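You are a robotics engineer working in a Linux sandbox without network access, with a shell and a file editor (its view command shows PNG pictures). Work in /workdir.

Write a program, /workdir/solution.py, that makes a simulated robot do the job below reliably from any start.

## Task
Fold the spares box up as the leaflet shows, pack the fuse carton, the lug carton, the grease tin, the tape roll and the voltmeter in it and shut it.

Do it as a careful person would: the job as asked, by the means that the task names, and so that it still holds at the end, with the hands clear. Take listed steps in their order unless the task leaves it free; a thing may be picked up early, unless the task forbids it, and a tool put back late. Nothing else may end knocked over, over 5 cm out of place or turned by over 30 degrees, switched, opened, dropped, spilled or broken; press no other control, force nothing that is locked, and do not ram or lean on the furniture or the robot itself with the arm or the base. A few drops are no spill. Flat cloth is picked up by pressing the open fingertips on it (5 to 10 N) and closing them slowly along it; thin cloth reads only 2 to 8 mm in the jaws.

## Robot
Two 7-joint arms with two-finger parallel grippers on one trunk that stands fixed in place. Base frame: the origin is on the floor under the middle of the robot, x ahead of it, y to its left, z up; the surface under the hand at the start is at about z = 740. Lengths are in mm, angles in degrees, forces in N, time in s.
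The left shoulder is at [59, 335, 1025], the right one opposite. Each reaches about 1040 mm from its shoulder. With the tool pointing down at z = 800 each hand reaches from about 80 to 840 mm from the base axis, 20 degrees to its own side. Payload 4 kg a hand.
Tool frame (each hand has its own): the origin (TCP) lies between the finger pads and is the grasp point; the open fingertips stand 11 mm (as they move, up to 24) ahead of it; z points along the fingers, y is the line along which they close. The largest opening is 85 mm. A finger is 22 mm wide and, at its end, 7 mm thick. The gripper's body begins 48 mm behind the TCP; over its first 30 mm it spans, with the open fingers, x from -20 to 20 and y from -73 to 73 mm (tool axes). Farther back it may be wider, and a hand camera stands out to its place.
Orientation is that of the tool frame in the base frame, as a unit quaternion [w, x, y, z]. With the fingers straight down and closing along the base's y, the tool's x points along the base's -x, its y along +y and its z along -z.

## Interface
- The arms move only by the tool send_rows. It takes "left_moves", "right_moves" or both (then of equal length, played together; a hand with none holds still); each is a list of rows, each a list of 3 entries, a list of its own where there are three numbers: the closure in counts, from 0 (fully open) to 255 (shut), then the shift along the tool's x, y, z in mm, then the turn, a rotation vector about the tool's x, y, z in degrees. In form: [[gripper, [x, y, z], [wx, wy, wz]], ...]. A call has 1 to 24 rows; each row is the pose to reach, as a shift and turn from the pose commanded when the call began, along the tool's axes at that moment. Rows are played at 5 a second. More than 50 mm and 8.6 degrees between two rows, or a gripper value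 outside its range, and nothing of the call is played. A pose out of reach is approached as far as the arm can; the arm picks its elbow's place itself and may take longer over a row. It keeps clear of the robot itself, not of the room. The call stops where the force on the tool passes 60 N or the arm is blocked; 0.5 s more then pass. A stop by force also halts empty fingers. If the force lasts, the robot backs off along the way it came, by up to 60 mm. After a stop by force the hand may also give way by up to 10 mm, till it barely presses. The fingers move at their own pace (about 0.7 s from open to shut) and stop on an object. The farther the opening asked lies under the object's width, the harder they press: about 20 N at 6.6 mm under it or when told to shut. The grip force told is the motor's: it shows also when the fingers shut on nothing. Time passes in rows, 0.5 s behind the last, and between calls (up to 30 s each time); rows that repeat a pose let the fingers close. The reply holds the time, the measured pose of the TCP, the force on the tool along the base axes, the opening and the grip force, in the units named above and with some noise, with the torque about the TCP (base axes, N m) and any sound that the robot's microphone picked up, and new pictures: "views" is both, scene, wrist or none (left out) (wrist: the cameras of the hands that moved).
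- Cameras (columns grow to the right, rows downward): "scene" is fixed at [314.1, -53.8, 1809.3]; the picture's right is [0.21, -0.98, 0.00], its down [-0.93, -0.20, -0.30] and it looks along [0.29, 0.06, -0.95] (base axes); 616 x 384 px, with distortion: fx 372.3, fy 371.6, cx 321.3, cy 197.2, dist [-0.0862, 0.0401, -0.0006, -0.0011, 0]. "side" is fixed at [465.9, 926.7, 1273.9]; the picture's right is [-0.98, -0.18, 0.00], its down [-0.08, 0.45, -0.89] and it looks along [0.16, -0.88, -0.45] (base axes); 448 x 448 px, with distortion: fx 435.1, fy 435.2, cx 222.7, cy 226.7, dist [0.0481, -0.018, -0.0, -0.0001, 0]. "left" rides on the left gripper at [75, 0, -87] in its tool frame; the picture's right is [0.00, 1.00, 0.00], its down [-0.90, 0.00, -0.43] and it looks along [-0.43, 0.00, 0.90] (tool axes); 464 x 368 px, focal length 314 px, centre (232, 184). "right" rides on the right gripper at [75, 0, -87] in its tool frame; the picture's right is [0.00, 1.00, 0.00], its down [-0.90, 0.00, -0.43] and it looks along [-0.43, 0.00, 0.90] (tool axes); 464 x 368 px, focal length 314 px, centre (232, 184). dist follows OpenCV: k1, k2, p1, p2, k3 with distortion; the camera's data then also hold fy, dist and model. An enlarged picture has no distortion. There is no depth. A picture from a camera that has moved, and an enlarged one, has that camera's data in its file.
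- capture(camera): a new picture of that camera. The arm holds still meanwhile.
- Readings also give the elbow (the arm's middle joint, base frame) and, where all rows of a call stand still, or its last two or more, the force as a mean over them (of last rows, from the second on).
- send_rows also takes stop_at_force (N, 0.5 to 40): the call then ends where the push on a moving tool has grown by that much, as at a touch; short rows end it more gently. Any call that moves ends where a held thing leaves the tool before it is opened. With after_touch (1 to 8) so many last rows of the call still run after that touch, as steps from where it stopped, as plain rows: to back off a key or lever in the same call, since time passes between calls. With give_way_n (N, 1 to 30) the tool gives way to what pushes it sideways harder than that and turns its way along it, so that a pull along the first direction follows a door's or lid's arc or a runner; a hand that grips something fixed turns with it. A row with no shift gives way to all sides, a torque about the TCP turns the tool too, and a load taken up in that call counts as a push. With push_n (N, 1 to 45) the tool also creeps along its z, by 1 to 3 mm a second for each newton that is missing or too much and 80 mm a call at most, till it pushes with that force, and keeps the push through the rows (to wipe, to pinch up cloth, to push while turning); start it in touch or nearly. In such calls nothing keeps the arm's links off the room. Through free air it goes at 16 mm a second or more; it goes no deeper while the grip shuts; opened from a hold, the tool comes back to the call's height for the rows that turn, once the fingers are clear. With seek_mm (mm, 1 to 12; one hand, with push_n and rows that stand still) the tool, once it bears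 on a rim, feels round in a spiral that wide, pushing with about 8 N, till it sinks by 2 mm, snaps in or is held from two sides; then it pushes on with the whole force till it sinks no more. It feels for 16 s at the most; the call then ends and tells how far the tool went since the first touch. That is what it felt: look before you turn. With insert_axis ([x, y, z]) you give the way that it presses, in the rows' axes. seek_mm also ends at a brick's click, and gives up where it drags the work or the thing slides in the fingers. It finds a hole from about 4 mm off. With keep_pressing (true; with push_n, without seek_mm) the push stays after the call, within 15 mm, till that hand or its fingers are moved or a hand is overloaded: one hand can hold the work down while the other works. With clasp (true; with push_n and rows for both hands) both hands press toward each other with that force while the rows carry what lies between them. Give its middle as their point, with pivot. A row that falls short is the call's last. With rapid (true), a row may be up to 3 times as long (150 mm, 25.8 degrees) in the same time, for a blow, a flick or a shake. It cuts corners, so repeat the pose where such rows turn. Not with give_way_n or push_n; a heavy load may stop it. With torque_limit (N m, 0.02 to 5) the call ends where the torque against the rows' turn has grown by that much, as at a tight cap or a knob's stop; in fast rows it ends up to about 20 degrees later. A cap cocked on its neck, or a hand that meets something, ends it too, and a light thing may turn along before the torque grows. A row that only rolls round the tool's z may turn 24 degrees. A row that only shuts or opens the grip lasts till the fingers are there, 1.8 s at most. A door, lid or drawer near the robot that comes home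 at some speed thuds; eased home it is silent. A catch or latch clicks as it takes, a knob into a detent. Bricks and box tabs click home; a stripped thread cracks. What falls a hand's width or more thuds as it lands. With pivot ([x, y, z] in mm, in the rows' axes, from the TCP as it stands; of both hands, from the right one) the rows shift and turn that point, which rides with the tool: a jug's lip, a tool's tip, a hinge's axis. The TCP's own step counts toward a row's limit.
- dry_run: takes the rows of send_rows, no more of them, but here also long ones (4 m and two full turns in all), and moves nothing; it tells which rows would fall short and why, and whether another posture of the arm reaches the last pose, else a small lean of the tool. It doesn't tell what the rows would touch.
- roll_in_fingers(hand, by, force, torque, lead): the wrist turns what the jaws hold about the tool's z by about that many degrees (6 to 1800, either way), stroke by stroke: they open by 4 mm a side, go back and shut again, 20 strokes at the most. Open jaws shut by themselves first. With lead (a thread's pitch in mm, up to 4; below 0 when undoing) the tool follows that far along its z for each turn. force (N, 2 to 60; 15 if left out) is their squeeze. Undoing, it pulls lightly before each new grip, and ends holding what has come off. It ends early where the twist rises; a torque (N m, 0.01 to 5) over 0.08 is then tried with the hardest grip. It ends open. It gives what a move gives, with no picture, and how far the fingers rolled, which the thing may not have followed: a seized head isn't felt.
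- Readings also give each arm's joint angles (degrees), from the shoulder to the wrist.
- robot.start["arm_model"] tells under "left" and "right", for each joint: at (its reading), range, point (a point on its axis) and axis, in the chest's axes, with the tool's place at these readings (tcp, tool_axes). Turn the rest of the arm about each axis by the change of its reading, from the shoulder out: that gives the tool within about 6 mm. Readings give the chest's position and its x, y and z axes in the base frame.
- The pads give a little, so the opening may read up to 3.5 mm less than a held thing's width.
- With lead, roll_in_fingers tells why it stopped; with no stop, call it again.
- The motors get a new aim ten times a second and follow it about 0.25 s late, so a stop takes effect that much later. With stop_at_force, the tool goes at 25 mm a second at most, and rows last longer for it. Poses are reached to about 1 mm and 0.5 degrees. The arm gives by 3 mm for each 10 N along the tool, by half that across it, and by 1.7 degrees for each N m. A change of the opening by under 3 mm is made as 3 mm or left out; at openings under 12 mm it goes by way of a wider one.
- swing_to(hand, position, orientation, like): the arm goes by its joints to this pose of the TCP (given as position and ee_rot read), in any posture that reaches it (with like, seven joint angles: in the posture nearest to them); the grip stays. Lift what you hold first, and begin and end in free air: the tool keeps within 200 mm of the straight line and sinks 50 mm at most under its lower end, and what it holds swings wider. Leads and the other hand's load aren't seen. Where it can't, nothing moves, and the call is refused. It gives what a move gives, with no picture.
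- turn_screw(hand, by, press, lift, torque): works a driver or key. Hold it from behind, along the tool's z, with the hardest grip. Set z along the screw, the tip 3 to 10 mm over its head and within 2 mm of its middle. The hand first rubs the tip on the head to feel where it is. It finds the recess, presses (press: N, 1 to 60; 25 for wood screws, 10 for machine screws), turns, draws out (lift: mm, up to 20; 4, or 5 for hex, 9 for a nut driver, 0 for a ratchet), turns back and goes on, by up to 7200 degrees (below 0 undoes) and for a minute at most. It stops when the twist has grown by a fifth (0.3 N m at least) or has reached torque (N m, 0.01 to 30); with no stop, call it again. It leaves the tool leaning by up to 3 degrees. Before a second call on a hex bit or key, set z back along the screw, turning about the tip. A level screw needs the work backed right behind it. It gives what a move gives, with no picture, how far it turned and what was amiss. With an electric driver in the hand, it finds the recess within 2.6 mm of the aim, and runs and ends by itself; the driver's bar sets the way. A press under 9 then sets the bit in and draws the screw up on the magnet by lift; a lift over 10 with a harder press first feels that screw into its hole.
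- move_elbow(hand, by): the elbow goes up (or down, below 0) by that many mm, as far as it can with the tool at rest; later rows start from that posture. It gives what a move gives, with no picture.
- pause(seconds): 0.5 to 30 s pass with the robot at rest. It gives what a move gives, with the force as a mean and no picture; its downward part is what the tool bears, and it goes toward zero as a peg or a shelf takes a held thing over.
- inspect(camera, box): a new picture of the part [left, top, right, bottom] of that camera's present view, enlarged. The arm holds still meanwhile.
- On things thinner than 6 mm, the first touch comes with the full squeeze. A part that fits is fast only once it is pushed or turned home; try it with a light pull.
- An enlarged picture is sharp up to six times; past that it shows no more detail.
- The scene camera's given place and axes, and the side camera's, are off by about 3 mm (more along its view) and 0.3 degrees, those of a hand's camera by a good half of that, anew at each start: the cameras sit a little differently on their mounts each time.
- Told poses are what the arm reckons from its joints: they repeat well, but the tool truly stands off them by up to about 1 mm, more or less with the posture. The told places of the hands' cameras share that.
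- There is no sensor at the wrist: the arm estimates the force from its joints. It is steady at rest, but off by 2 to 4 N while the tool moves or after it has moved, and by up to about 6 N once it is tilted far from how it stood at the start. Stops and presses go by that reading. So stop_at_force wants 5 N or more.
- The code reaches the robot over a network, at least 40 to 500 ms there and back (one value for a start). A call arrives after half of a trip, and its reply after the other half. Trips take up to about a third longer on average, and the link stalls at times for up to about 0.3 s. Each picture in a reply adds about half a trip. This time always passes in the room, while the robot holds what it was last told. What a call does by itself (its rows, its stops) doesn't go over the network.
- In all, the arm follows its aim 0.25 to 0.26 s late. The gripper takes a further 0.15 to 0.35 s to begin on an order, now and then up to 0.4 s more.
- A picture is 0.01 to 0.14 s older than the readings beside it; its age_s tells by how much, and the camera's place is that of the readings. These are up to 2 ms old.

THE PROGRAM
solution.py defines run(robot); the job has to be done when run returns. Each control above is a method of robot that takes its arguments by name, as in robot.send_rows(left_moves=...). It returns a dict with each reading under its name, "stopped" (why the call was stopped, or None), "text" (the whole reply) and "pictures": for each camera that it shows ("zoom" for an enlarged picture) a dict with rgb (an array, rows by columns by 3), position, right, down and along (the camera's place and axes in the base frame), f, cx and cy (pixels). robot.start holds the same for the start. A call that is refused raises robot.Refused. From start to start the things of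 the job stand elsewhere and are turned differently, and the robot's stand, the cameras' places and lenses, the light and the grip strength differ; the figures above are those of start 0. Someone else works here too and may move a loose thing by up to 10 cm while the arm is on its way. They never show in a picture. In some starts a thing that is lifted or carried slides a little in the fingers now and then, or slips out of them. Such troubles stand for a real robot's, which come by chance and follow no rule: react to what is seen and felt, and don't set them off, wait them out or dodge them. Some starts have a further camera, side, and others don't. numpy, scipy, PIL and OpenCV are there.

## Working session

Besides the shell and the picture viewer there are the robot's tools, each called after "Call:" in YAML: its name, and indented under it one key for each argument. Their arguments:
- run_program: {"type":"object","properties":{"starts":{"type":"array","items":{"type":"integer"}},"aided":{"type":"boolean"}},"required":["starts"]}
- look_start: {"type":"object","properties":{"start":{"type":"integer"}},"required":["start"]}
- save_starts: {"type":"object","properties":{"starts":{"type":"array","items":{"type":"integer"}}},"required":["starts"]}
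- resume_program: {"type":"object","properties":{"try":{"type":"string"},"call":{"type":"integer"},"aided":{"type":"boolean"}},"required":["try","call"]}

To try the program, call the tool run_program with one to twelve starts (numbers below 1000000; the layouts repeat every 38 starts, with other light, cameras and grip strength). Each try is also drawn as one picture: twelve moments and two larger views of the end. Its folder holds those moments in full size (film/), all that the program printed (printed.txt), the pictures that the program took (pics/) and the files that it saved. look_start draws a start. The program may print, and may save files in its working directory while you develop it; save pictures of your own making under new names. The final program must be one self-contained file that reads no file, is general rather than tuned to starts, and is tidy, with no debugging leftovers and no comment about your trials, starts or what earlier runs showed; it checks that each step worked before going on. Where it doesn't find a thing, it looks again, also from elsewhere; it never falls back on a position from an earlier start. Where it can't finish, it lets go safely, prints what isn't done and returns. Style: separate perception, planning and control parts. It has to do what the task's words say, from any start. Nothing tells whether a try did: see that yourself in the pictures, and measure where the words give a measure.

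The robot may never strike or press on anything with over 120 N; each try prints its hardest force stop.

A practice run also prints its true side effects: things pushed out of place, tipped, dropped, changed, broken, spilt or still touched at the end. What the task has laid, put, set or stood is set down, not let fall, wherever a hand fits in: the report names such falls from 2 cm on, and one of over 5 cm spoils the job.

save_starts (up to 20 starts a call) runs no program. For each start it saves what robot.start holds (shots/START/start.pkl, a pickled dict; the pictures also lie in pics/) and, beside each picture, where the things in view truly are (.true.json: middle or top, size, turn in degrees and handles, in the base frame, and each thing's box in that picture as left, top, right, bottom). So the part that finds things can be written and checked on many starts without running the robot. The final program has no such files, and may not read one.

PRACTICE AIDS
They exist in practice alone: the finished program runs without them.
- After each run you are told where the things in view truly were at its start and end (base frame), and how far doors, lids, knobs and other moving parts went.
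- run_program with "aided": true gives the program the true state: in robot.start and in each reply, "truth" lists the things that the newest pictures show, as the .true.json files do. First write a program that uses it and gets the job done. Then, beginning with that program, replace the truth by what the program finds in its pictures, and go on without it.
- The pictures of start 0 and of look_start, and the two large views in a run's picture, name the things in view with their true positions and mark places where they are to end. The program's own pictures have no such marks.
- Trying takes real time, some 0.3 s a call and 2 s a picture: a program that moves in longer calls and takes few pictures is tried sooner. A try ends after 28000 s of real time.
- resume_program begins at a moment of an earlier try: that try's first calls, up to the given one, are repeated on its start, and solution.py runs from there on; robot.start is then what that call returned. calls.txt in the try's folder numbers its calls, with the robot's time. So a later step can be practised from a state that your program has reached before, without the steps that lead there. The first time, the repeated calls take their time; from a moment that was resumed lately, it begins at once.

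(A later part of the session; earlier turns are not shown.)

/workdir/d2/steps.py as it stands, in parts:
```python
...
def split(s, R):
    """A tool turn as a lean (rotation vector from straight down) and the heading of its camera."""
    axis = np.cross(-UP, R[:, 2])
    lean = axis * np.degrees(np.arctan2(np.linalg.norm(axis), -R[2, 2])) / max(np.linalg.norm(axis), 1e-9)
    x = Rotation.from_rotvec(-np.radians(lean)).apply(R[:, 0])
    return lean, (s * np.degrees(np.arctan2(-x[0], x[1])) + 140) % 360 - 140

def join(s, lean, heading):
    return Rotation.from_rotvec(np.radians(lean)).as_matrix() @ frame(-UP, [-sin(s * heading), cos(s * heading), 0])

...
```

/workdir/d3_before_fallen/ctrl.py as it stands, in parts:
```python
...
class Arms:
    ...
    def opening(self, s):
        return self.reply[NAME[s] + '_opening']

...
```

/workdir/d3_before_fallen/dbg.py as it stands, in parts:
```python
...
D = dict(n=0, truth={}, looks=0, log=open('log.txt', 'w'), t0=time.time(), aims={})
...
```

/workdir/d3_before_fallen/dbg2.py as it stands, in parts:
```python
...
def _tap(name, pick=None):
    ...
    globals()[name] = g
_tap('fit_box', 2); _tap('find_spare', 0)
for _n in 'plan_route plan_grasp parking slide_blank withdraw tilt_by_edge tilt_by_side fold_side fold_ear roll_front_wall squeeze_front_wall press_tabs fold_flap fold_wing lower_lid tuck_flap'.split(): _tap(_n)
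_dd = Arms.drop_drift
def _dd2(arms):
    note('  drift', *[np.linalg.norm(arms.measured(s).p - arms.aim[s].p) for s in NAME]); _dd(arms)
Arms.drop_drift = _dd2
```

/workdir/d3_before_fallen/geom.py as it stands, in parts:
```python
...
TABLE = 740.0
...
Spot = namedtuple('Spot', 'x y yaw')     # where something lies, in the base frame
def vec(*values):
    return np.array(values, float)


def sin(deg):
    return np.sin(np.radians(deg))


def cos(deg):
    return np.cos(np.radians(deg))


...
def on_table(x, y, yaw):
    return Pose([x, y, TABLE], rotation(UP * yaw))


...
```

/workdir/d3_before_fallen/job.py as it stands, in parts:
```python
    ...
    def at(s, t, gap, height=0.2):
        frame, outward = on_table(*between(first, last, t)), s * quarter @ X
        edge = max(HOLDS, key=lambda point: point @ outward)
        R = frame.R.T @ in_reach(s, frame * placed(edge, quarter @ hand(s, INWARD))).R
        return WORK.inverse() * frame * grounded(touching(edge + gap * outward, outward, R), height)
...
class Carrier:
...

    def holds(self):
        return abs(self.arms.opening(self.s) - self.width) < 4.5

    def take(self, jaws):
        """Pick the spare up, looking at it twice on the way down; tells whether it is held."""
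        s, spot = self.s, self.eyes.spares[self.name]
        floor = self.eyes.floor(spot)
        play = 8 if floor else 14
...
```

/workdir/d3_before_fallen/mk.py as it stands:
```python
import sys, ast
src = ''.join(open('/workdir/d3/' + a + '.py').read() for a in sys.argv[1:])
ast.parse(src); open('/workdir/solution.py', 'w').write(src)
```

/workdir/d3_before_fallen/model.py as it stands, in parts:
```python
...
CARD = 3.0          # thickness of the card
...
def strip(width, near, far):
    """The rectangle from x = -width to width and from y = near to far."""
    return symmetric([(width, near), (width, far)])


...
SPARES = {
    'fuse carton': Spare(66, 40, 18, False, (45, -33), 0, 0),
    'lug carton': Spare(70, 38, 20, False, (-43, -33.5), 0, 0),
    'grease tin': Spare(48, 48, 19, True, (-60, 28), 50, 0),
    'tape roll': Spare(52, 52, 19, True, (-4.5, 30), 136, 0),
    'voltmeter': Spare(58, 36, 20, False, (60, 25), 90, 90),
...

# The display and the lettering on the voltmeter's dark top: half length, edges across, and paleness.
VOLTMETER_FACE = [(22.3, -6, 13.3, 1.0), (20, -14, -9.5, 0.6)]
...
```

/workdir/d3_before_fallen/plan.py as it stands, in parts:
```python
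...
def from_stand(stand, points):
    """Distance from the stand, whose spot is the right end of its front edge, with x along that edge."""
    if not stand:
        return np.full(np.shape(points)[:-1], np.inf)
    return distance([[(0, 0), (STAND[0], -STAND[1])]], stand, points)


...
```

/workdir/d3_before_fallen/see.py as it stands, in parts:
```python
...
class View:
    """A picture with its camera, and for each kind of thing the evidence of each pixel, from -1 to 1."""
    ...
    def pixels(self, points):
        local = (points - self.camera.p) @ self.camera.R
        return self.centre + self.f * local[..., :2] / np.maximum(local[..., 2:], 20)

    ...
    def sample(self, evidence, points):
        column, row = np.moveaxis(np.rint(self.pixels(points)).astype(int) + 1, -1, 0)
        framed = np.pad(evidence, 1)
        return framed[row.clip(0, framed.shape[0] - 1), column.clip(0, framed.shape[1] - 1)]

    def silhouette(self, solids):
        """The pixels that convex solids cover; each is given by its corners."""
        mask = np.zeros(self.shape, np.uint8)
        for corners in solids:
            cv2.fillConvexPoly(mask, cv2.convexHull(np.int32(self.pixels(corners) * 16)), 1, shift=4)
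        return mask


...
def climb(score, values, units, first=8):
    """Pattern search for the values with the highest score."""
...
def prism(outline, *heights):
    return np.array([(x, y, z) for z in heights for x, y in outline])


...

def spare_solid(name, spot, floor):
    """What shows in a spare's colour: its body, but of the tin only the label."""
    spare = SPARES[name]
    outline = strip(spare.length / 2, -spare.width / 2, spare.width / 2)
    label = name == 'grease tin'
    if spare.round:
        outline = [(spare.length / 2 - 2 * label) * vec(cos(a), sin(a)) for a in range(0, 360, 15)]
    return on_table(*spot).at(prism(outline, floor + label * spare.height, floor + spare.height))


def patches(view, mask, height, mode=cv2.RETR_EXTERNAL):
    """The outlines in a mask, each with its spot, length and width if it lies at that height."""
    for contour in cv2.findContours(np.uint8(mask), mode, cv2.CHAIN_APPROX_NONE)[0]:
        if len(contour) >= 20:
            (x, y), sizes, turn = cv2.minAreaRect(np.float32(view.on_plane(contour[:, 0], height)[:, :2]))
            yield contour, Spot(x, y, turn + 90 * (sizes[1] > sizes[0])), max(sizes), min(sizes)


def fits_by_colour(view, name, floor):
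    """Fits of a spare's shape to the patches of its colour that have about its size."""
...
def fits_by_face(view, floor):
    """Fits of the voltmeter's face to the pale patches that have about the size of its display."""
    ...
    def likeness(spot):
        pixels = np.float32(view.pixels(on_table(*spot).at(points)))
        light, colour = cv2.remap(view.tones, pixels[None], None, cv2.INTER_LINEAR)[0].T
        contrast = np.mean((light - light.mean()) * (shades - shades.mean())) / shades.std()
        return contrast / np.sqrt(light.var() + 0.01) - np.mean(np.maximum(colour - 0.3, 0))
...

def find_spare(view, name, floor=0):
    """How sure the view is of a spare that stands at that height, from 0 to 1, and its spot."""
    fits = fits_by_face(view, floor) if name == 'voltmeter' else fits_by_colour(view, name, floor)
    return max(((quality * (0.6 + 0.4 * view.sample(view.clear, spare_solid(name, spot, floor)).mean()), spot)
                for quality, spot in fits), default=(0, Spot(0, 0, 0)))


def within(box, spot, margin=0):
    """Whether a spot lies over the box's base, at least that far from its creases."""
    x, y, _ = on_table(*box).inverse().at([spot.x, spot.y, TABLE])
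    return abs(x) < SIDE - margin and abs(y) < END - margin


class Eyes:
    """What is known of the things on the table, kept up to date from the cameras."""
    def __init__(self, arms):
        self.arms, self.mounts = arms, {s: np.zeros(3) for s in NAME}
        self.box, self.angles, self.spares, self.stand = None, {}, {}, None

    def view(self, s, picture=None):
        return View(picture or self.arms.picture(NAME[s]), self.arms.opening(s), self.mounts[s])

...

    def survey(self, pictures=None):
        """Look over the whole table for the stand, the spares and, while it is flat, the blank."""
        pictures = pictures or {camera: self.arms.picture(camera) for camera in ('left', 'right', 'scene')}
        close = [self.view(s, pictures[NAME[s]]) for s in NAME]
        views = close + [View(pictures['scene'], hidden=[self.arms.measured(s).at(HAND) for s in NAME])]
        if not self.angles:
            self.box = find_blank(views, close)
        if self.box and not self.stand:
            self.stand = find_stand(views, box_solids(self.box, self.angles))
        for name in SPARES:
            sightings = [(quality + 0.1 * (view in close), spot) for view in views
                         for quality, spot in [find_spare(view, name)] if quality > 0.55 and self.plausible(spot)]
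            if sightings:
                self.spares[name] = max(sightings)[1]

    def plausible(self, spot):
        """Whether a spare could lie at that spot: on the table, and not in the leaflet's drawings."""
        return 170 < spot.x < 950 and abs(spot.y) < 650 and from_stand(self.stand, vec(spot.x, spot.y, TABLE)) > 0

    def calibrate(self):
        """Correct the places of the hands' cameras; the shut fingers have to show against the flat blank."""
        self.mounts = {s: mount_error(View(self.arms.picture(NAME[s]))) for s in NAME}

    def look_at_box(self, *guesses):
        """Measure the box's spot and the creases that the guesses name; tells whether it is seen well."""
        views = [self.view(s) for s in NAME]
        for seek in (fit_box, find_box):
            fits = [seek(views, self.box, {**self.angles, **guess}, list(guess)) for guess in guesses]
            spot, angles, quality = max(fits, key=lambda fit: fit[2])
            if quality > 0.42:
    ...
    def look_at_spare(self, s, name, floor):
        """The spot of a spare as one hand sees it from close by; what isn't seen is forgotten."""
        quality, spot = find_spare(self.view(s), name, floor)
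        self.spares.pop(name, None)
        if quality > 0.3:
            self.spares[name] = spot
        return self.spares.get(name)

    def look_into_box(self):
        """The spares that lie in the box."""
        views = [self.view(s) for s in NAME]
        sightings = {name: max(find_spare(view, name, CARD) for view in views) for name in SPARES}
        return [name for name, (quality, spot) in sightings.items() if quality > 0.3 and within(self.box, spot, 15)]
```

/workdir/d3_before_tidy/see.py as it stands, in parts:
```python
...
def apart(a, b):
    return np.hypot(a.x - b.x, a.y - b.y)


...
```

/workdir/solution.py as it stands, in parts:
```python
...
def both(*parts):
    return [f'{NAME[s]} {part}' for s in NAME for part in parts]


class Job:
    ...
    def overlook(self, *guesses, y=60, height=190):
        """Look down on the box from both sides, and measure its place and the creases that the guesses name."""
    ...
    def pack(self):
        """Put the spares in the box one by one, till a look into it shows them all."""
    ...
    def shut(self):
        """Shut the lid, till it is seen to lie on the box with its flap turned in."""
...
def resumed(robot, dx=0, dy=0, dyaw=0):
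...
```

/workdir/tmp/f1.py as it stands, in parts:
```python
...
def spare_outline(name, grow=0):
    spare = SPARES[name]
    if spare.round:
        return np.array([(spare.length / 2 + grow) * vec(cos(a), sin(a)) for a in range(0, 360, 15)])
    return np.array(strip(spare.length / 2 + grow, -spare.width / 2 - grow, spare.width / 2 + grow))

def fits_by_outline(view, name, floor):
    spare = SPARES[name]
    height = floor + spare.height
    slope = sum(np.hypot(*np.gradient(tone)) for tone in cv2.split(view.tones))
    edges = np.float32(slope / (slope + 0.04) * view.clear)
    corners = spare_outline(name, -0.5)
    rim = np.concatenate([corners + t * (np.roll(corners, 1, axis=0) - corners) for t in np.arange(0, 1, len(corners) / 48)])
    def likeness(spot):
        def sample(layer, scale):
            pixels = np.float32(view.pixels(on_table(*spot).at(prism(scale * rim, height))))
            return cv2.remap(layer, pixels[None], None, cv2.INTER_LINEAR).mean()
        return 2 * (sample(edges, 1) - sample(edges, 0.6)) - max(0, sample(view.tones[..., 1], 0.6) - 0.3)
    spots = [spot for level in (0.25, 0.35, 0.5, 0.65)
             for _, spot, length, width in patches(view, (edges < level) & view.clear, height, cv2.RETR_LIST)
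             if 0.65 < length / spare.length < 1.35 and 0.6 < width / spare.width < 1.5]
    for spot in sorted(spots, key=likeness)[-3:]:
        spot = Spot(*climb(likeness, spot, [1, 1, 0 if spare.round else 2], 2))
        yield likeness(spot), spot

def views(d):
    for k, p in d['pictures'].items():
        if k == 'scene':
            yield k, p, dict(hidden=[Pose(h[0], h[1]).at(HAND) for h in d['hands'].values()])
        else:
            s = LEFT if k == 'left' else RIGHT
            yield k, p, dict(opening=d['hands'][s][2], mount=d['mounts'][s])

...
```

```bash
cd /workdir; python - <<'EOF'
import re
p='d3/see.py'; s=open(p).read()
old=s[s.index('def spare_solid'):s.index('def patches')]
new='''def spare_outline(name, inset=0):
    spare = SPARES[name]
    if spare.round:
        return np.array([(spare.length / 2 - inset) * vec(cos(a), sin(a)) for a in range(0, 360, 15)])
    return np.array(strip(spare.length / 2 - inset, inset - spare.width / 2, spare.width / 2 - inset))


def spare_solid(name, spot, floor):
    """What shows in a spare's colour: its body, but of the tin only the label."""
    label, height = name == 'grease tin', SPARES[name].height
    return on_table(*spot).at(prism(spare_outline(name, 2 * label), floor + label * height, floor + height))


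'''
s=s.replace(old,new)
old=s[s.index('def find_spare'):s.index('def within')]
new='''def fits_by_outline(view, name, floor):
    """Fits of a spare's outline to the edges round plain, colourless patches that have about its size."""
    spare, corners = SPARES[name], spare_outline(name, 0.5)
    height = floor + spare.height
    rim = np.concatenate([corners + t * (np.roll(corners, 1, axis=0) - corners)
                          for t in np.arange(0, 1, len(corners) / 48)])
    slope = sum(np.hypot(*np.gradient(tone)) for tone in cv2.split(view.tones))
    edges = np.float32(slope / (slope + 0.04) * view.clear)

    def likeness(spot):
        outer, inner = (on_table(*spot).at(prism(scale * rim, height)) for scale in (1, 0.6))
        colour = view.read(view.tones, inner)[:, 1].mean()
        return 1.4 * (view.read(edges, outer).mean() - view.read(edges, inner).mean()) - max(0, colour - 0.3)
    spots = [spot for level in (0.25, 0.35, 0.5, 0.65)
             for _, spot, length, width in patches(view, (edges < level) & view.clear, height, cv2.RETR_LIST)
             if 0.65 < length / spare.length < 1.35 and 0.6 < width / spare.width < 1.5]
    for spot in sorted(spots, key=likeness)[-4:]:
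        spot = Spot(*climb(likeness, spot, [1, 1, 0 if spare.round else 2], 2))
        yield likeness(spot), spot


'''
s=s.replace(old,new)
s=s.replace('''        pixels = np.float32(view.pixels(on_table(*spot).at(points)))
        light, colour = cv2.remap(view.tones, pixels[None], None, cv2.INTER_LINEAR)[0].T
''','''        light, colour = view.read(view.tones, on_table(*spot).at(points)).T
''')
s=s.replace('''    def silhouette(self, solids):
''','''    def read(self, layer, points):
        """Like sample, for one row of points and between the pixels."""
        return cv2.remap(layer, np.float32(self.pixels(points))[None], None, cv2.INTER_LINEAR)[0]

    def silhouette(self, solids):
''')
s=s.replace('''        self.box, self.angles, self.spares, self.stand = None, {}, {}, None
''','''        self.box, self.angles, self.spares, self.stand = None, {}, {}, None
        self.fallen = set()     # the spares that may lie any way up
''')
s=s.replace('''    def survey(self, pictures=None):
''','''    def plausible(self, spot):
        """Whether a spare could lie at that spot: on the table, and not in the leaflet's drawings."""
        return 170 < spot.x < 950 and abs(spot.y) < 650 and from_stand(self.stand, vec(spot.x, spot.y, TABLE)) > 0

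    def find_spare(self, view, name, floor=0):
        """How sure the view is of a spare that stands at that height, from 0 to 1, and its spot."""
        fits = list(fits_by_face(view, floor) if name == 'voltmeter' else fits_by_colour(view, name, floor))
        if name in self.fallen and name in PLAIN_BENEATH:
            fits += fits_by_outline(view, name, floor)
        return max(((quality * (0.6 + 0.4 * view.sample(view.clear, spare_solid(name, spot, floor)).mean()), spot)
                    for quality, spot in fits if self.plausible(spot)), default=(0, Spot(0, 0, 0)))

    def survey(self, pictures=None):
''')
s=s.replace('''[find_spare(view, name)] if quality > 0.55 and self.plausible(spot)]''','''[self.find_spare(view, name)] if quality > 0.55]''')
i=s.rindex('    def plausible'); j=s.index('    def calibrate')
s=s[:i]+s[j:]
s=s.replace('quality, spot = find_spare(self.view(s), name, floor)','quality, spot = self.find_spare(self.view(s), name, floor)')
s=s.replace('max(find_spare(view, name, CARD) for','max(self.find_spare(view, name, CARD) for')
open(p,'w').write(s)

p='d3/model.py'; s=open(p).read()
s=s.replace('''# The display and the lettering''','''PLAIN_BENEATH = ('grease tin', 'voltmeter')     # these show neither colour nor marks when they lie upside down

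# The display and the lettering''').replace("}\n\nPLAIN","}\nPLAIN")
open(p,'w').write(s)

p='d3/job.py'; s=open(p).read()
s=s.replace('''    def holds(self):
        return abs(self.arms.opening(self.s) - self.width) < 4.5
''','''    def holds(self):
        """Whether the spare is in the jaws; if it isn't, it counts as fallen."""
        held = abs(self.arms.opening(self.s) - self.width) < 4.5
        if not held:
            self.eyes.fallen.add(self.name)
        return held
''')
open(p,'w').write(s)

p='d3/dbg2.py'; s=open(p).read()
s=s.replace("_tap('fit_box', 2); _tap('find_spare', 0)","""_tap('fit_box', 2)
_fs = Eyes.find_spare
def _fs2(e, *a):
    r = _fs(e, *a); D['q'].append(r[0]); return r
Eyes.find_spare = _fs2""")
open(p,'w').write(s)
EOF
grep -n "ndimage" d3/*.py | head; grep -n "PLAIN" -B3 -A3 d3/model.py
cat > tmp/f3.py <<'EOF'
import sys, pickle, glob, time, collections
src = ''.join(open('/workdir/d3/' + a + '.py').read() for a in 'geom model see poses plan'.split())
exec(src)
exec('def views' + open('/workdir/tmp/f1.py').read().split('def views')[1].split('def test')[0])
# false positives of the outline fits in surveys where the spares lie the right way up
for run in sorted(glob.glob('/workdir/runs/054_*') + glob.glob('/workdir/runs/052_*')):
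    log = open(run + '/log.txt').read(); st = re.findall(r'S\[\s*([-\d.]+)\s+([-\d.]+)\s+([-\d.]+)\]', log)
    e = Eyes(None); e.stand = Spot(*map(float, st[-1])); worst = {}
    for path in sorted(glob.glob(run + '/look*.pkl')):
        d = pickle.load(open(path, 'rb'))
        if d['kind'] not in ('survey', 'look_into_box', 'look_at_spare'): continue
        for k, p, kw in views(d):
            v = View(p, **kw)
            for name in PLAIN_BENEATH:
                t = d['truth'].get(name)
                if not t: continue
                for q, s in fits_by_outline(v, name, 0):
                    if e.plausible(s) and apart(s, Spot(*t['centre'][:2], 0)) > 25:
                        key = name[0], d['kind'][-5:]
                        if q > worst.get(key, (0.3,))[0]: worst[key] = (round(float(q), 2), k, path[-6:-4], int(s.x), int(s.y))
    print(run[-11:], worst)
EOF
python tmp/f3.py
```

```text
d3/geom.py:14:from scipy import ndimage
75-    'tape roll': Spare(52, 52, 19, True, (-4.5, 30), 136, 0),
76-    'voltmeter': Spare(58, 36, 20, False, (60, 25), 90, 90),
77-}
78:PLAIN_BENEATH = ('grease tin', 'voltmeter')     # these show neither colour nor marks when they lie upside down
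79-
80-# The display and the lettering on the voltmeter's dark top: half length, edges across, and paleness.
81-VOLTMETER_FACE = [(22.3, -6, 13.3, 1.0), (20, -14, -9.5, 0.6)]
52_start101 {('g', 'urvey'): (0.47, 'right', '07', 571, -140), ('v', 'urvey'): (0.6, 'scene', '13', 314, 618), ('g', 'spare'): (0.46, 'right', '10', 472, -322), ('v', 'spare'): (0.55, 'right', '05', 409, -374)}
52_start102 {('g', 'urvey'): (0.43, 'right', '02', 608, -62), ('v', 'urvey'): (0.57, 'left', '07', 466, 226), ('g', 'spare'): (0.47, 'right', '10', 380, -291), ('v', 'spare'): (0.72, 'right', '27', 454, -116), ('v', 'o_box'): (0.31, 'left', '46', 544, -203)}
052_start42 {('g', 'urvey'): (0.49, 'right', '02', 591, -107), ('v', 'urvey'): (0.59, 'right', '07', 235, -229), ('g', 'spare'): (0.45, 'right', '05', 348, -286), ('v', 'spare'): (0.6, 'right', '22', 462, -103)}
052_start67 {('g', 'urvey'): (0.5, 'right', '03', 590, -187), ('v', 'urvey'): (0.55, 'left', '02', 507, 110), ('g', 'spare'): (0.39, 'right', '22', 517, -124), ('v', 'spare'): (0.73, 'right', '17', 447, -124)}
052_start68 {('g', 'urvey'): (0.49, 'right', '03', 596, -187), ('v', 'urvey'): (0.61, 'right', '03', 401, -186), ('g', 'spare'): (0.37, 'right', '17', 447, -121), ('v', 'spare'): (0.54, 'right', '17', 474, -129), ('g', 'o_box'): (0.31, 'right', '36', 474, 82), ('v', 'o_box'): (0.3, 'right', '36', 476, 86)}
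052_start69 {('g', 'urvey'): (0.47, 'scene', '12', 219, 65), ('v', 'urvey'): (0.69, 'scene', '02', 213, -191), ('v', 'spare'): (0.72, 'right', '27', 451, -106), ('g', 'spare'): (0.45, 'right', '10', 363, -302), ('v', 'o_box'): (0.38, 'left', '46', 787, -189)}
052_start70 {('g', 'urvey'): (0.49, 'right', '07', 420, -130), ('v', 'urvey'): (0.58, 'left', '07', 505, 110), ('v', 'spare'): (0.54, 'right', '23', 465, -111), ('g', 'spare'): (0.43, 'right', '23', 447, -109), ('g', 'o_box'): (0.33, 'left', '42', 780, -197)}
052_start72 {('g', 'urvey'): (0.54, 'right', '16', 589, -177), ('v', 'urvey'): (0.58, 'scene', '02', 282, -9), ('g', 'spare'): (0.49, 'right', '13', 425, -332), ('v', 'spare'): (0.77, 'right', '30', 455, -104), ('v', 'o_box'): (0.35, 'right', '49', 775, 100)}
052_start73 {('g', 'urvey'): (0.5, 'scene', '02', 295, -129), ('v', 'urvey'): (0.62, 'right', '02', 305, -134), ('g', 'spare'): (0.33, 'right', '17', 447, -127), ('v', 'spare'): (0.67, 'right', '17', 476, -132), ('g', 'o_box'): (0.34, 'left', '39', 784, -206), ('v', 'o_box'): (0.32, 'right', '39', 784, 82)}
052_start74 {('g', 'urvey'): (0.55, 'left', '12', 254, 140), ('v', 'urvey'): (0.74, 'left', '12', 259, 143), ('v', 'spare'): (0.63, 'right', '27', 460, -115), ('g', 'spare'): (0.47, 'right', '27', 445, -115), ('v', 'o_box'): (0.35, 'right', '46', 462, 89)}
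052_start75 {('g', 'urvey'): (0.48, 'right', '07', 410, -105), ('v', 'urvey'): (0.66, 'scene', '08', 413, -573), ('v', 'spare'): (0.79, 'right', '22', 450, -98), ('g', 'spare'): (0.46, 'right', '22', 443, -104), ('v', 'o_box'): (0.35, 'left', '41', 787, -177)}
052_start90 {('g', 'urvey'): (0.53, 'right', '02', 592, -211), ('v', 'urvey'): (0.61, 'scene', '03', 403, 62), ('g', 'spare'): (0.43, 'right', '17', 443, -123), ('v', 'spare'): (0.66, 'right', '17', 438, -122), ('g', 'o_box'): (0.38, 'left', '39', 422, -208), ('v', 'o_box'): (0.45, 'right', '39', 418, -193)}
054_start76 {('g', 'urvey'): (0.47, 'right', '08', 592, -203), ('v', 'urvey'): (0.51, 'scene', '08', 399, 40), ('v', 'spare'): (0.79, 'right', '38', 455, -147), ('g', 'spare'): (0.4, 'right', '38', 459, -145), ('v', 'o_box'): (0.34, 'left', '41', 785, -217)}
054_start77 {('g', 'urvey'): (0.53, 'right', '03', 592, -183), ('v', 'urvey'): (0.6, 'right', '03', 397, -184), ('v', 'spare'): (0.68, 'right', '36', 444, -124), ('g', 'spare'): (0.46, 'right', '36', 446, -117), ('g', 'o_box'): (0.43, 'right', '39', 422, 79), ('v', 'o_box'): (0.5, 'right', '39', 428, 76)}
054_start78 {('g', 'urvey'): (0.48, 'right', '10', 453, -40), ('v', 'urvey'): (0.59, 'left', '05', 495, 209), ('v', 'spare'): (0.57, 'left', '03', 507, 212), ('g', 'spare'): (0.41, 'right', '08', 564, -344)}
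054_start79 {('g', 'urvey'): (0.52, 'scene', '07', 834, 355), ('v', 'urvey'): (0.61, 'left', '13', 490, 130), ('g', 'spare'): (0.39, 'right', '40', 600, -164), ('v', 'spare'): (0.55, 'right', '44', 459, -116)}
054_start81 {('g', 'urvey'): (0.44, 'scene', '02', 208, 89), ('v', 'urvey'): (0.52, 'left', '02', 545, 157), ('g', 'spare'): (0.5, 'right', '08', 404, -303), ('v', 'spare'): (0.7, 'right', '41', 454, -122), ('v', 'o_box'): (0.3, 'left', '44', 787, -197)}
054_start83 {('g', 'urvey'): (0.53, 'right', '08', 581, -279), ('v', 'urvey'): (0.59, 'right', '08', 388, -40), ('g', 'spare'): (0.41, 'left', '27', 292, -127), ('v', 'spare'): (0.5, 'left', '27', 295, -134)}
054_start84 {('g', 'urvey'): (0.52, 'right', '03', 591, -177), ('v', 'urvey'): (0.71, 'right', '02', 376, -152), ('v', 'spare'): (0.49, 'left', '22', 343, -63), ('g', 'spare'): (0.47, 'right', '33', 448, -117), ('v', 'o_box'): (0.48, 'left', '36', 724, 71)}
054_start85 {('g', 'urvey'): (0.51, 'scene', '12', 926, 357), ('v', 'urvey'): (0.51, 'left', '13', 397, 81), ('v', 'spare'): (0.56, 'right', '46', 483, -104), ('g', 'spare'): (0.42, 'right', '09', 481, -364)}
```

```bash
cd /workdir; sed -i '/from scipy import ndimage/d' d3/geom.py; cat > tmp/f4.py <<'EOF'
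import sys, pickle, glob, time, collections
src = ''.join(open('/workdir/d3/' + a + '.py').read() for a in 'geom model see poses plan'.split())
exec(src)
exec('def views' + open('/workdir/tmp/f1.py').read().split('def views')[1].split('def test')[0])
def feats(view, name, floor, spot):
    spare, corners = SPARES[name], spare_outline(name, 0.5); height = floor + spare.height
    ts = np.arange(0, 1, len(corners) / 48)
    rim = np.array([a + t * (b - a) for a, b in zip(corners, np.roll(corners, -1, axis=0)) for t in ts])
    slope = sum(np.hypot(*np.gradient(tone)) for tone in cv2.split(view.tones)); edges = np.float32(slope / (slope + 0.04) * view.clear)
    outer, inner = (on_table(*spot).at(prism(scale * rim, height)) for scale in (1, 0.6))
    eo = view.read(edges, outer); l, c = view.read(view.tones, inner).T
    return [eo.mean(), eo.reshape(4, -1).mean(1).min(), np.percentile(eo, 20), view.read(edges, inner).mean(), l.mean(), l.std(), c.mean()]
R = collections.defaultdict(list)
runs = sorted(glob.glob('/workdir/runs/054_*') + glob.glob('/workdir/runs/052_start7*') + glob.glob('/workdir/runs/055_*'))
for run in runs:
    st = re.findall(r'S\[\s*([-\d.]+)\s+([-\d.]+)\s+([-\d.]+)\]', open(run + '/log.txt').read())
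    e = Eyes(None); e.stand = Spot(*map(float, st[-1])) if st else None
    for path in sorted(glob.glob(run + '/look*.pkl')):
        d = pickle.load(open(path, 'rb'))
        if d['kind'] not in ('survey', 'look_into_box', 'look_at_spare') and '055' not in run: continue
        for name in PLAIN_BENEATH:
            t = d['truth'].get(name)
            if not t or d['kind'] == 'look_at_spare' and d['args'][1] != name: continue
            floor = t['foot_top_z'][0] - TABLE; true = Spot(*t['centre'][:2], t['yaw'])
            for k, p, kw in views(d):
                v = View(p, **kw)
                if name == 'voltmeter':
                    m = (v.silhouette([on_table(*true).at(prism(strip(27, -16.5, 16.5), floor + 20))]) > 0) & (v.clear > 0)
                    if m.sum() > 10 and k != 'scene':
                        p = dict(p); rgb = p['rgb'].copy(); rgb[m] = np.clip(np.percentile(rgb[m], 15, axis=0) + np.random.normal(0, 1.5, (m.sum(), 3)), 0, 255); p['rgb'] = rgb; v = View(p, **kw)
                fits = sorted(fits_by_outline(v, name, floor), reverse=True)
                good = [(q, s) for q, s in fits if apart(s, true) < 9][:1]
                if name == 'grease tin' and t['tilt'] < 90 or name == 'voltmeter' and k == 'scene': good = []
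                for q, s in good: R[name, 'good'].append([q] + feats(v, name, floor, s))
                for q, s in fits:
                    if apart(s, true) > 25 and e.plausible(s) and q > 0.3: R[name, 'bad'].append([q] + feats(v, name, floor, s))
pickle.dump(dict(R), open('/workdir/tmp/feats.pkl', 'wb'))
np.set_printoptions(precision=2, suppress=True, linewidth=200)
print('q mean minsector p20 inner light lstd colour')
for k, r in R.items():
    print(k, len(r)); print(np.percentile(r, [0, 5, 50, 95, 100], axis=0))
EOF
python tmp/f4.py
```

```text
q mean minsector p20 inner light lstd colour
('grease tin', 'bad') 313
[[ 0.3   0.35  0.14  0.13  0.14 -1.9   0.    0.01]
 [ 0.31  0.48  0.3   0.25  0.18 -0.5   0.01  0.06]
 [ 0.39  0.54  0.45  0.35  0.23  0.16  0.01  0.35]
 [ 0.51  0.68  0.58  0.51  0.35  0.52  0.04  0.43]
 [ 0.55  0.81  0.69  0.68  0.49  0.6   0.46  0.49]]
('voltmeter', 'bad') 324
[[ 0.3   0.38  0.    0.    0.14 -1.49  0.    0.01]
 [ 0.35  0.48  0.29  0.26  0.16 -0.43  0.01  0.05]
 [ 0.51  0.63  0.48  0.47  0.23  0.16  0.01  0.32]
 [ 0.6   0.69  0.56  0.56  0.32  0.49  0.04  0.43]
 [ 0.74  0.82  0.71  0.78  0.42  0.56  0.09  0.47]]
('voltmeter', 'good') 135
[[ 0.28  0.51  0.16  0.    0.2  -1.2   0.    0.01]
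 [ 0.42  0.58  0.34  0.    0.22 -1.01  0.    0.02]
 [ 0.68  0.75  0.67  0.69  0.26 -0.73  0.01  0.06]
 [ 0.85  0.85  0.81  0.82  0.35 -0.53  0.33  0.14]
 [ 0.9   0.87  0.83  0.84  0.39 -0.33  0.5   0.19]]
('grease tin', 'good') 18
[[ 0.45  0.53  0.26  0.    0.1  -0.02  0.01  0.06]
 [ 0.52  0.57  0.36  0.3   0.11  0.04  0.01  0.06]
 [ 0.83  0.8   0.71  0.73  0.19  0.29  0.03  0.07]
 [ 1.02  0.88  0.85  0.86  0.24  0.49  0.13  0.14]
 [ 1.1   0.89  0.88  0.88  0.24  0.54  0.17  0.15]]
```

```bash
cd /workdir; python - <<'EOF'
import pickle, numpy as np
np.set_printoptions(precision=2, suppress=True, linewidth=200)
R = pickle.load(open('tmp/feats.pkl','rb'))
for k, r in R.items():
    r = np.array(r); q, mean, ms, p20, inner, light, lstd, col = r.T
    L = {'grease tin': 0.3, 'voltmeter': -0.75}[k[0]]
    s = 1.4*(mean-inner) - 2*np.maximum(col-0.2,0) - np.maximum(abs(light-L)-0.4,0)
    print(k, np.percentile(s,[0,5,25,50,95,99,100]))
EOF
```

```text
('grease tin', 'bad') [-1.3  -0.09  0.07  0.15  0.43  0.51  0.52]
('voltmeter', 'bad') [-0.58 -0.44 -0.32 -0.24  0.35  0.56  0.58]
('voltmeter', 'good') [0.28 0.42 0.59 0.68 0.85 0.88 0.9 ]
('grease tin', 'good') [0.45 0.52 0.74 0.83 1.02 1.09 1.1 ]
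```

```bash
cd /workdir; python - <<'EOF'
p='d3/see.py'; s=open(p).read()
s=s.replace('''        colour = view.read(view.tones, inner)[:, 1].mean()
        return 1.4 * (view.read(edges, outer).mean() - view.read(edges, inner).mean()) - max(0, colour - 0.3)
''','''        light, colour = view.read(view.tones, inner).mean(axis=0)
        return (1.4 * (view.read(edges, outer).mean() - view.read(edges, inner).mean())
                - 2 * max(0, colour - 0.2) - max(0, abs(light - UNDERSIDES[name]) - 0.4))
''')
s=s.replace('PLAIN_BENEATH','UNDERSIDES')
s=s.replace('''"""Fits of a spare's outline to the edges round plain, colourless patches that have about its size."""''','''"""Fits of a spare's underside to the plain, colourless patches that have about its size."""''')
s=s.replace('fits_by_outline','fits_by_underside')
open(p,'w').write(s)
p='d3/model.py'; s=open(p).read()
s=s.replace('''PLAIN_BENEATH = ('grease tin', 'voltmeter')     # these show neither colour nor marks when they lie upside down
''','''
# The spares that show neither colour nor marks when upside down, and how much lighter than the table they then are.
UNDERSIDES = {'grease tin': 0.3, 'voltmeter': -0.75}
''')
open(p,'w').write(s)
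EOF
cat > d3/r1.py <<'EOF'

def run(robot):
    job = resumed(robot)
    e = job.eyes
    e.angles = {'front wall': 89, 'wall top': 85, 'inner wall': 95, 'back wall': 16, 'lid flap': 58, **dict.fromkeys(both('side', 'front ear', 'back ear', 'lid wing'), 88)}
    e.spares.pop('grease tin', None); e.stand = Spot(804, 200, 92)
    e.fallen.add('grease tin')
    job.overlook({})
    job.pack()
    job.shut()
EOF
python d3/mk.py geom model see poses plan ctrl fold job dbg dbg2 res r1; python -m pyflakes solution.py 2>&1 | head
```

```text
python3.13: No module named pyflakes
```

Call:
run_program:
  starts: []

```text
refused: 1 to 12 whole numbers below 1000000
```

Call:
resume_program:
  try: "054_start78"
  call: 205
  aided: true

```text
start 78: the program ran to its end; ended at 548 s after 120 calls; force stops 0; side effects: none; picture: runs/056_start78/film.png
truly, at the start (base frame, mm): spares box middle [576.0, 68.0, 741.0], turned -100.0 degrees; fuse carton middle [434.0, 378.0, 749.0], turned -105.0 degrees; spares box inside top [577.0, 68.0, 743.0], turned -100.0 degrees; lug carton middle [519.0, 273.0, 750.0], turned 79.0 degrees; grease tin middle [725.0, 290.0, 749.0], turned 102.0 degrees; tape roll middle [517.0, -214.0, 749.0], turned -138.0 degrees; voltmeter middle [616.0, -195.0, 750.0], turned 3.0 degrees; spares box right front ear middle [457.0, -37.0, 741.0], turned to -0.0 degrees (shut 90.0, open 0.0); spares box left front ear middle [498.0, 207.0, 741.0], turned to -0.0 degrees (shut 90.0, open 0.0); spares box right side middle [555.0, -54.0, 741.0], turned to 0.0 degrees (shut 90.0, open 0.0); spares box left side middle [596.0, 191.0, 741.0], turned to 0.0 degrees (shut 90.0, open 0.0); spares box front wall middle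 [480.0, 85.0, 741.0], turned to -0.0 degrees (shut 90.0, open 0.0); spares box wall top middle [455.0, 89.0, 741.0], turned to -0.0 degrees (shut 90.0, open 0.0); spares box inner wall middle [430.0, 93.0, 741.0], turned to 0.0 degrees (shut 90.0, open 0.0); spares box right back ear middle [650.0, -70.0, 741.0], turned to 0.0 degrees (shut 90.0, open 0.0); spares box left back ear middle [691.0, 175.0, 741.0], turned to 0.0 degrees (shut 90.0, open 0.0)
truly, at the end (base frame, mm): spares box middle [493.0, -54.0, 741.0], turned -88.0 degrees; fuse carton middle [460.0, -98.0, 752.0], turned -88.0 degrees; spares box inside top [495.0, -54.0, 743.0], turned -88.0 degrees; lug carton middle [457.0, -9.0, 753.0], turned 92.0 degrees; grease tin middle [520.0, 9.0, 752.0], turned 168.0 degrees; tape roll middle [525.0, -49.0, 752.0], turned -73.0 degrees; voltmeter middle [518.0, -112.0, 753.0], turned 3.0 degrees; spares box right back ear middle [567.0, -128.0, 764.0], turned to 89.5 degrees (shut 90.0, open 0.0); spares box left back ear middle [562.0, 24.0, 764.0], turned to 89.5 degrees (shut 90.0, open 0.0); spares box right lid wing middle [500.0, -151.0, 767.0], turned to 91.4 degrees (shut 90.0, open 0.0); spares box left lid wing middle [493.0, 43.0, 767.0], turned to 88.7 degrees (shut 90.0, open 0.0); spares box right side middle [497.0, -156.0, 764.0], turned to 89.4 degrees (shut 90.0, open 0.0); spares box left side middle [490.0, 47.0, 764.0], turned to 89.7 degrees (shut 90.0, open 0.0); spares box lid middle [499.0, -54.0, 784.0], turned to 93.2 degrees (shut 90.0, open 0.0); spares box back wall middle [568.0, -52.0, 764.0], turned to 89.1 degrees (shut 90.0, open 0.0); spares box right front ear middle [425.0, -130.0, 764.0], turned to 89.6 degrees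 (shut 90.0, open 0.0)
truly, parts that move: spares box right front ear turns from 90 (shut) to 0 (open) degrees: -0 at the start, -40.8 to 151.6 on the way, 89.6 at the end; spares box left front ear turns from 90 (shut) to 0 (open) degrees: -0 at the start, -27.9 to 153.2 on the way, 89.6 at the end; spares box right side turns from 90 (shut) to 0 (open) degrees: 0 at the start, -0.1 to 149.9 on the way, 89.4 at the end; spares box left side turns from 90 (shut) to 0 (open) degrees: 0 at the start, -0.1 to 146.7 on the way, 89.7 at the end; spares box front wall turns from 90 (shut) to 0 (open) degrees: -0 at the start, -0 to 90.8 on the way, 89.3 at the end; spares box wall top turns from 90 (shut) to 0 (open) degrees: -0 at the start, -0 to 96.7 on the way, 88.2 at the end; spares box inner wall turns from 90 (shut) to 0 (open) degrees: 0 at the start, 0 to 109.5 on the way, 90.9 at the end; spares box right back ear turns from 90 (shut) to 0 (open) degrees: 0 at the start, -40.8 to 151.7 on the way, 89.5 at the end
#98 500s send_ L(2,-64,113) F(-1,-1,0) j48,0,24,-62 R(77,228,11) F(-3,1,1) j-47,-3,64,99 rlw=91 wt=88 fw=89 iw=91 lf=58 rfe=90 lfe=90 rbe=86 B497,-55,741/-88/0  left hand out of reach, approached as far as the arm can: row 15 (row 15: the arm would meet the robot's body; short by 10.0 mm and 4.0 degrees)
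```

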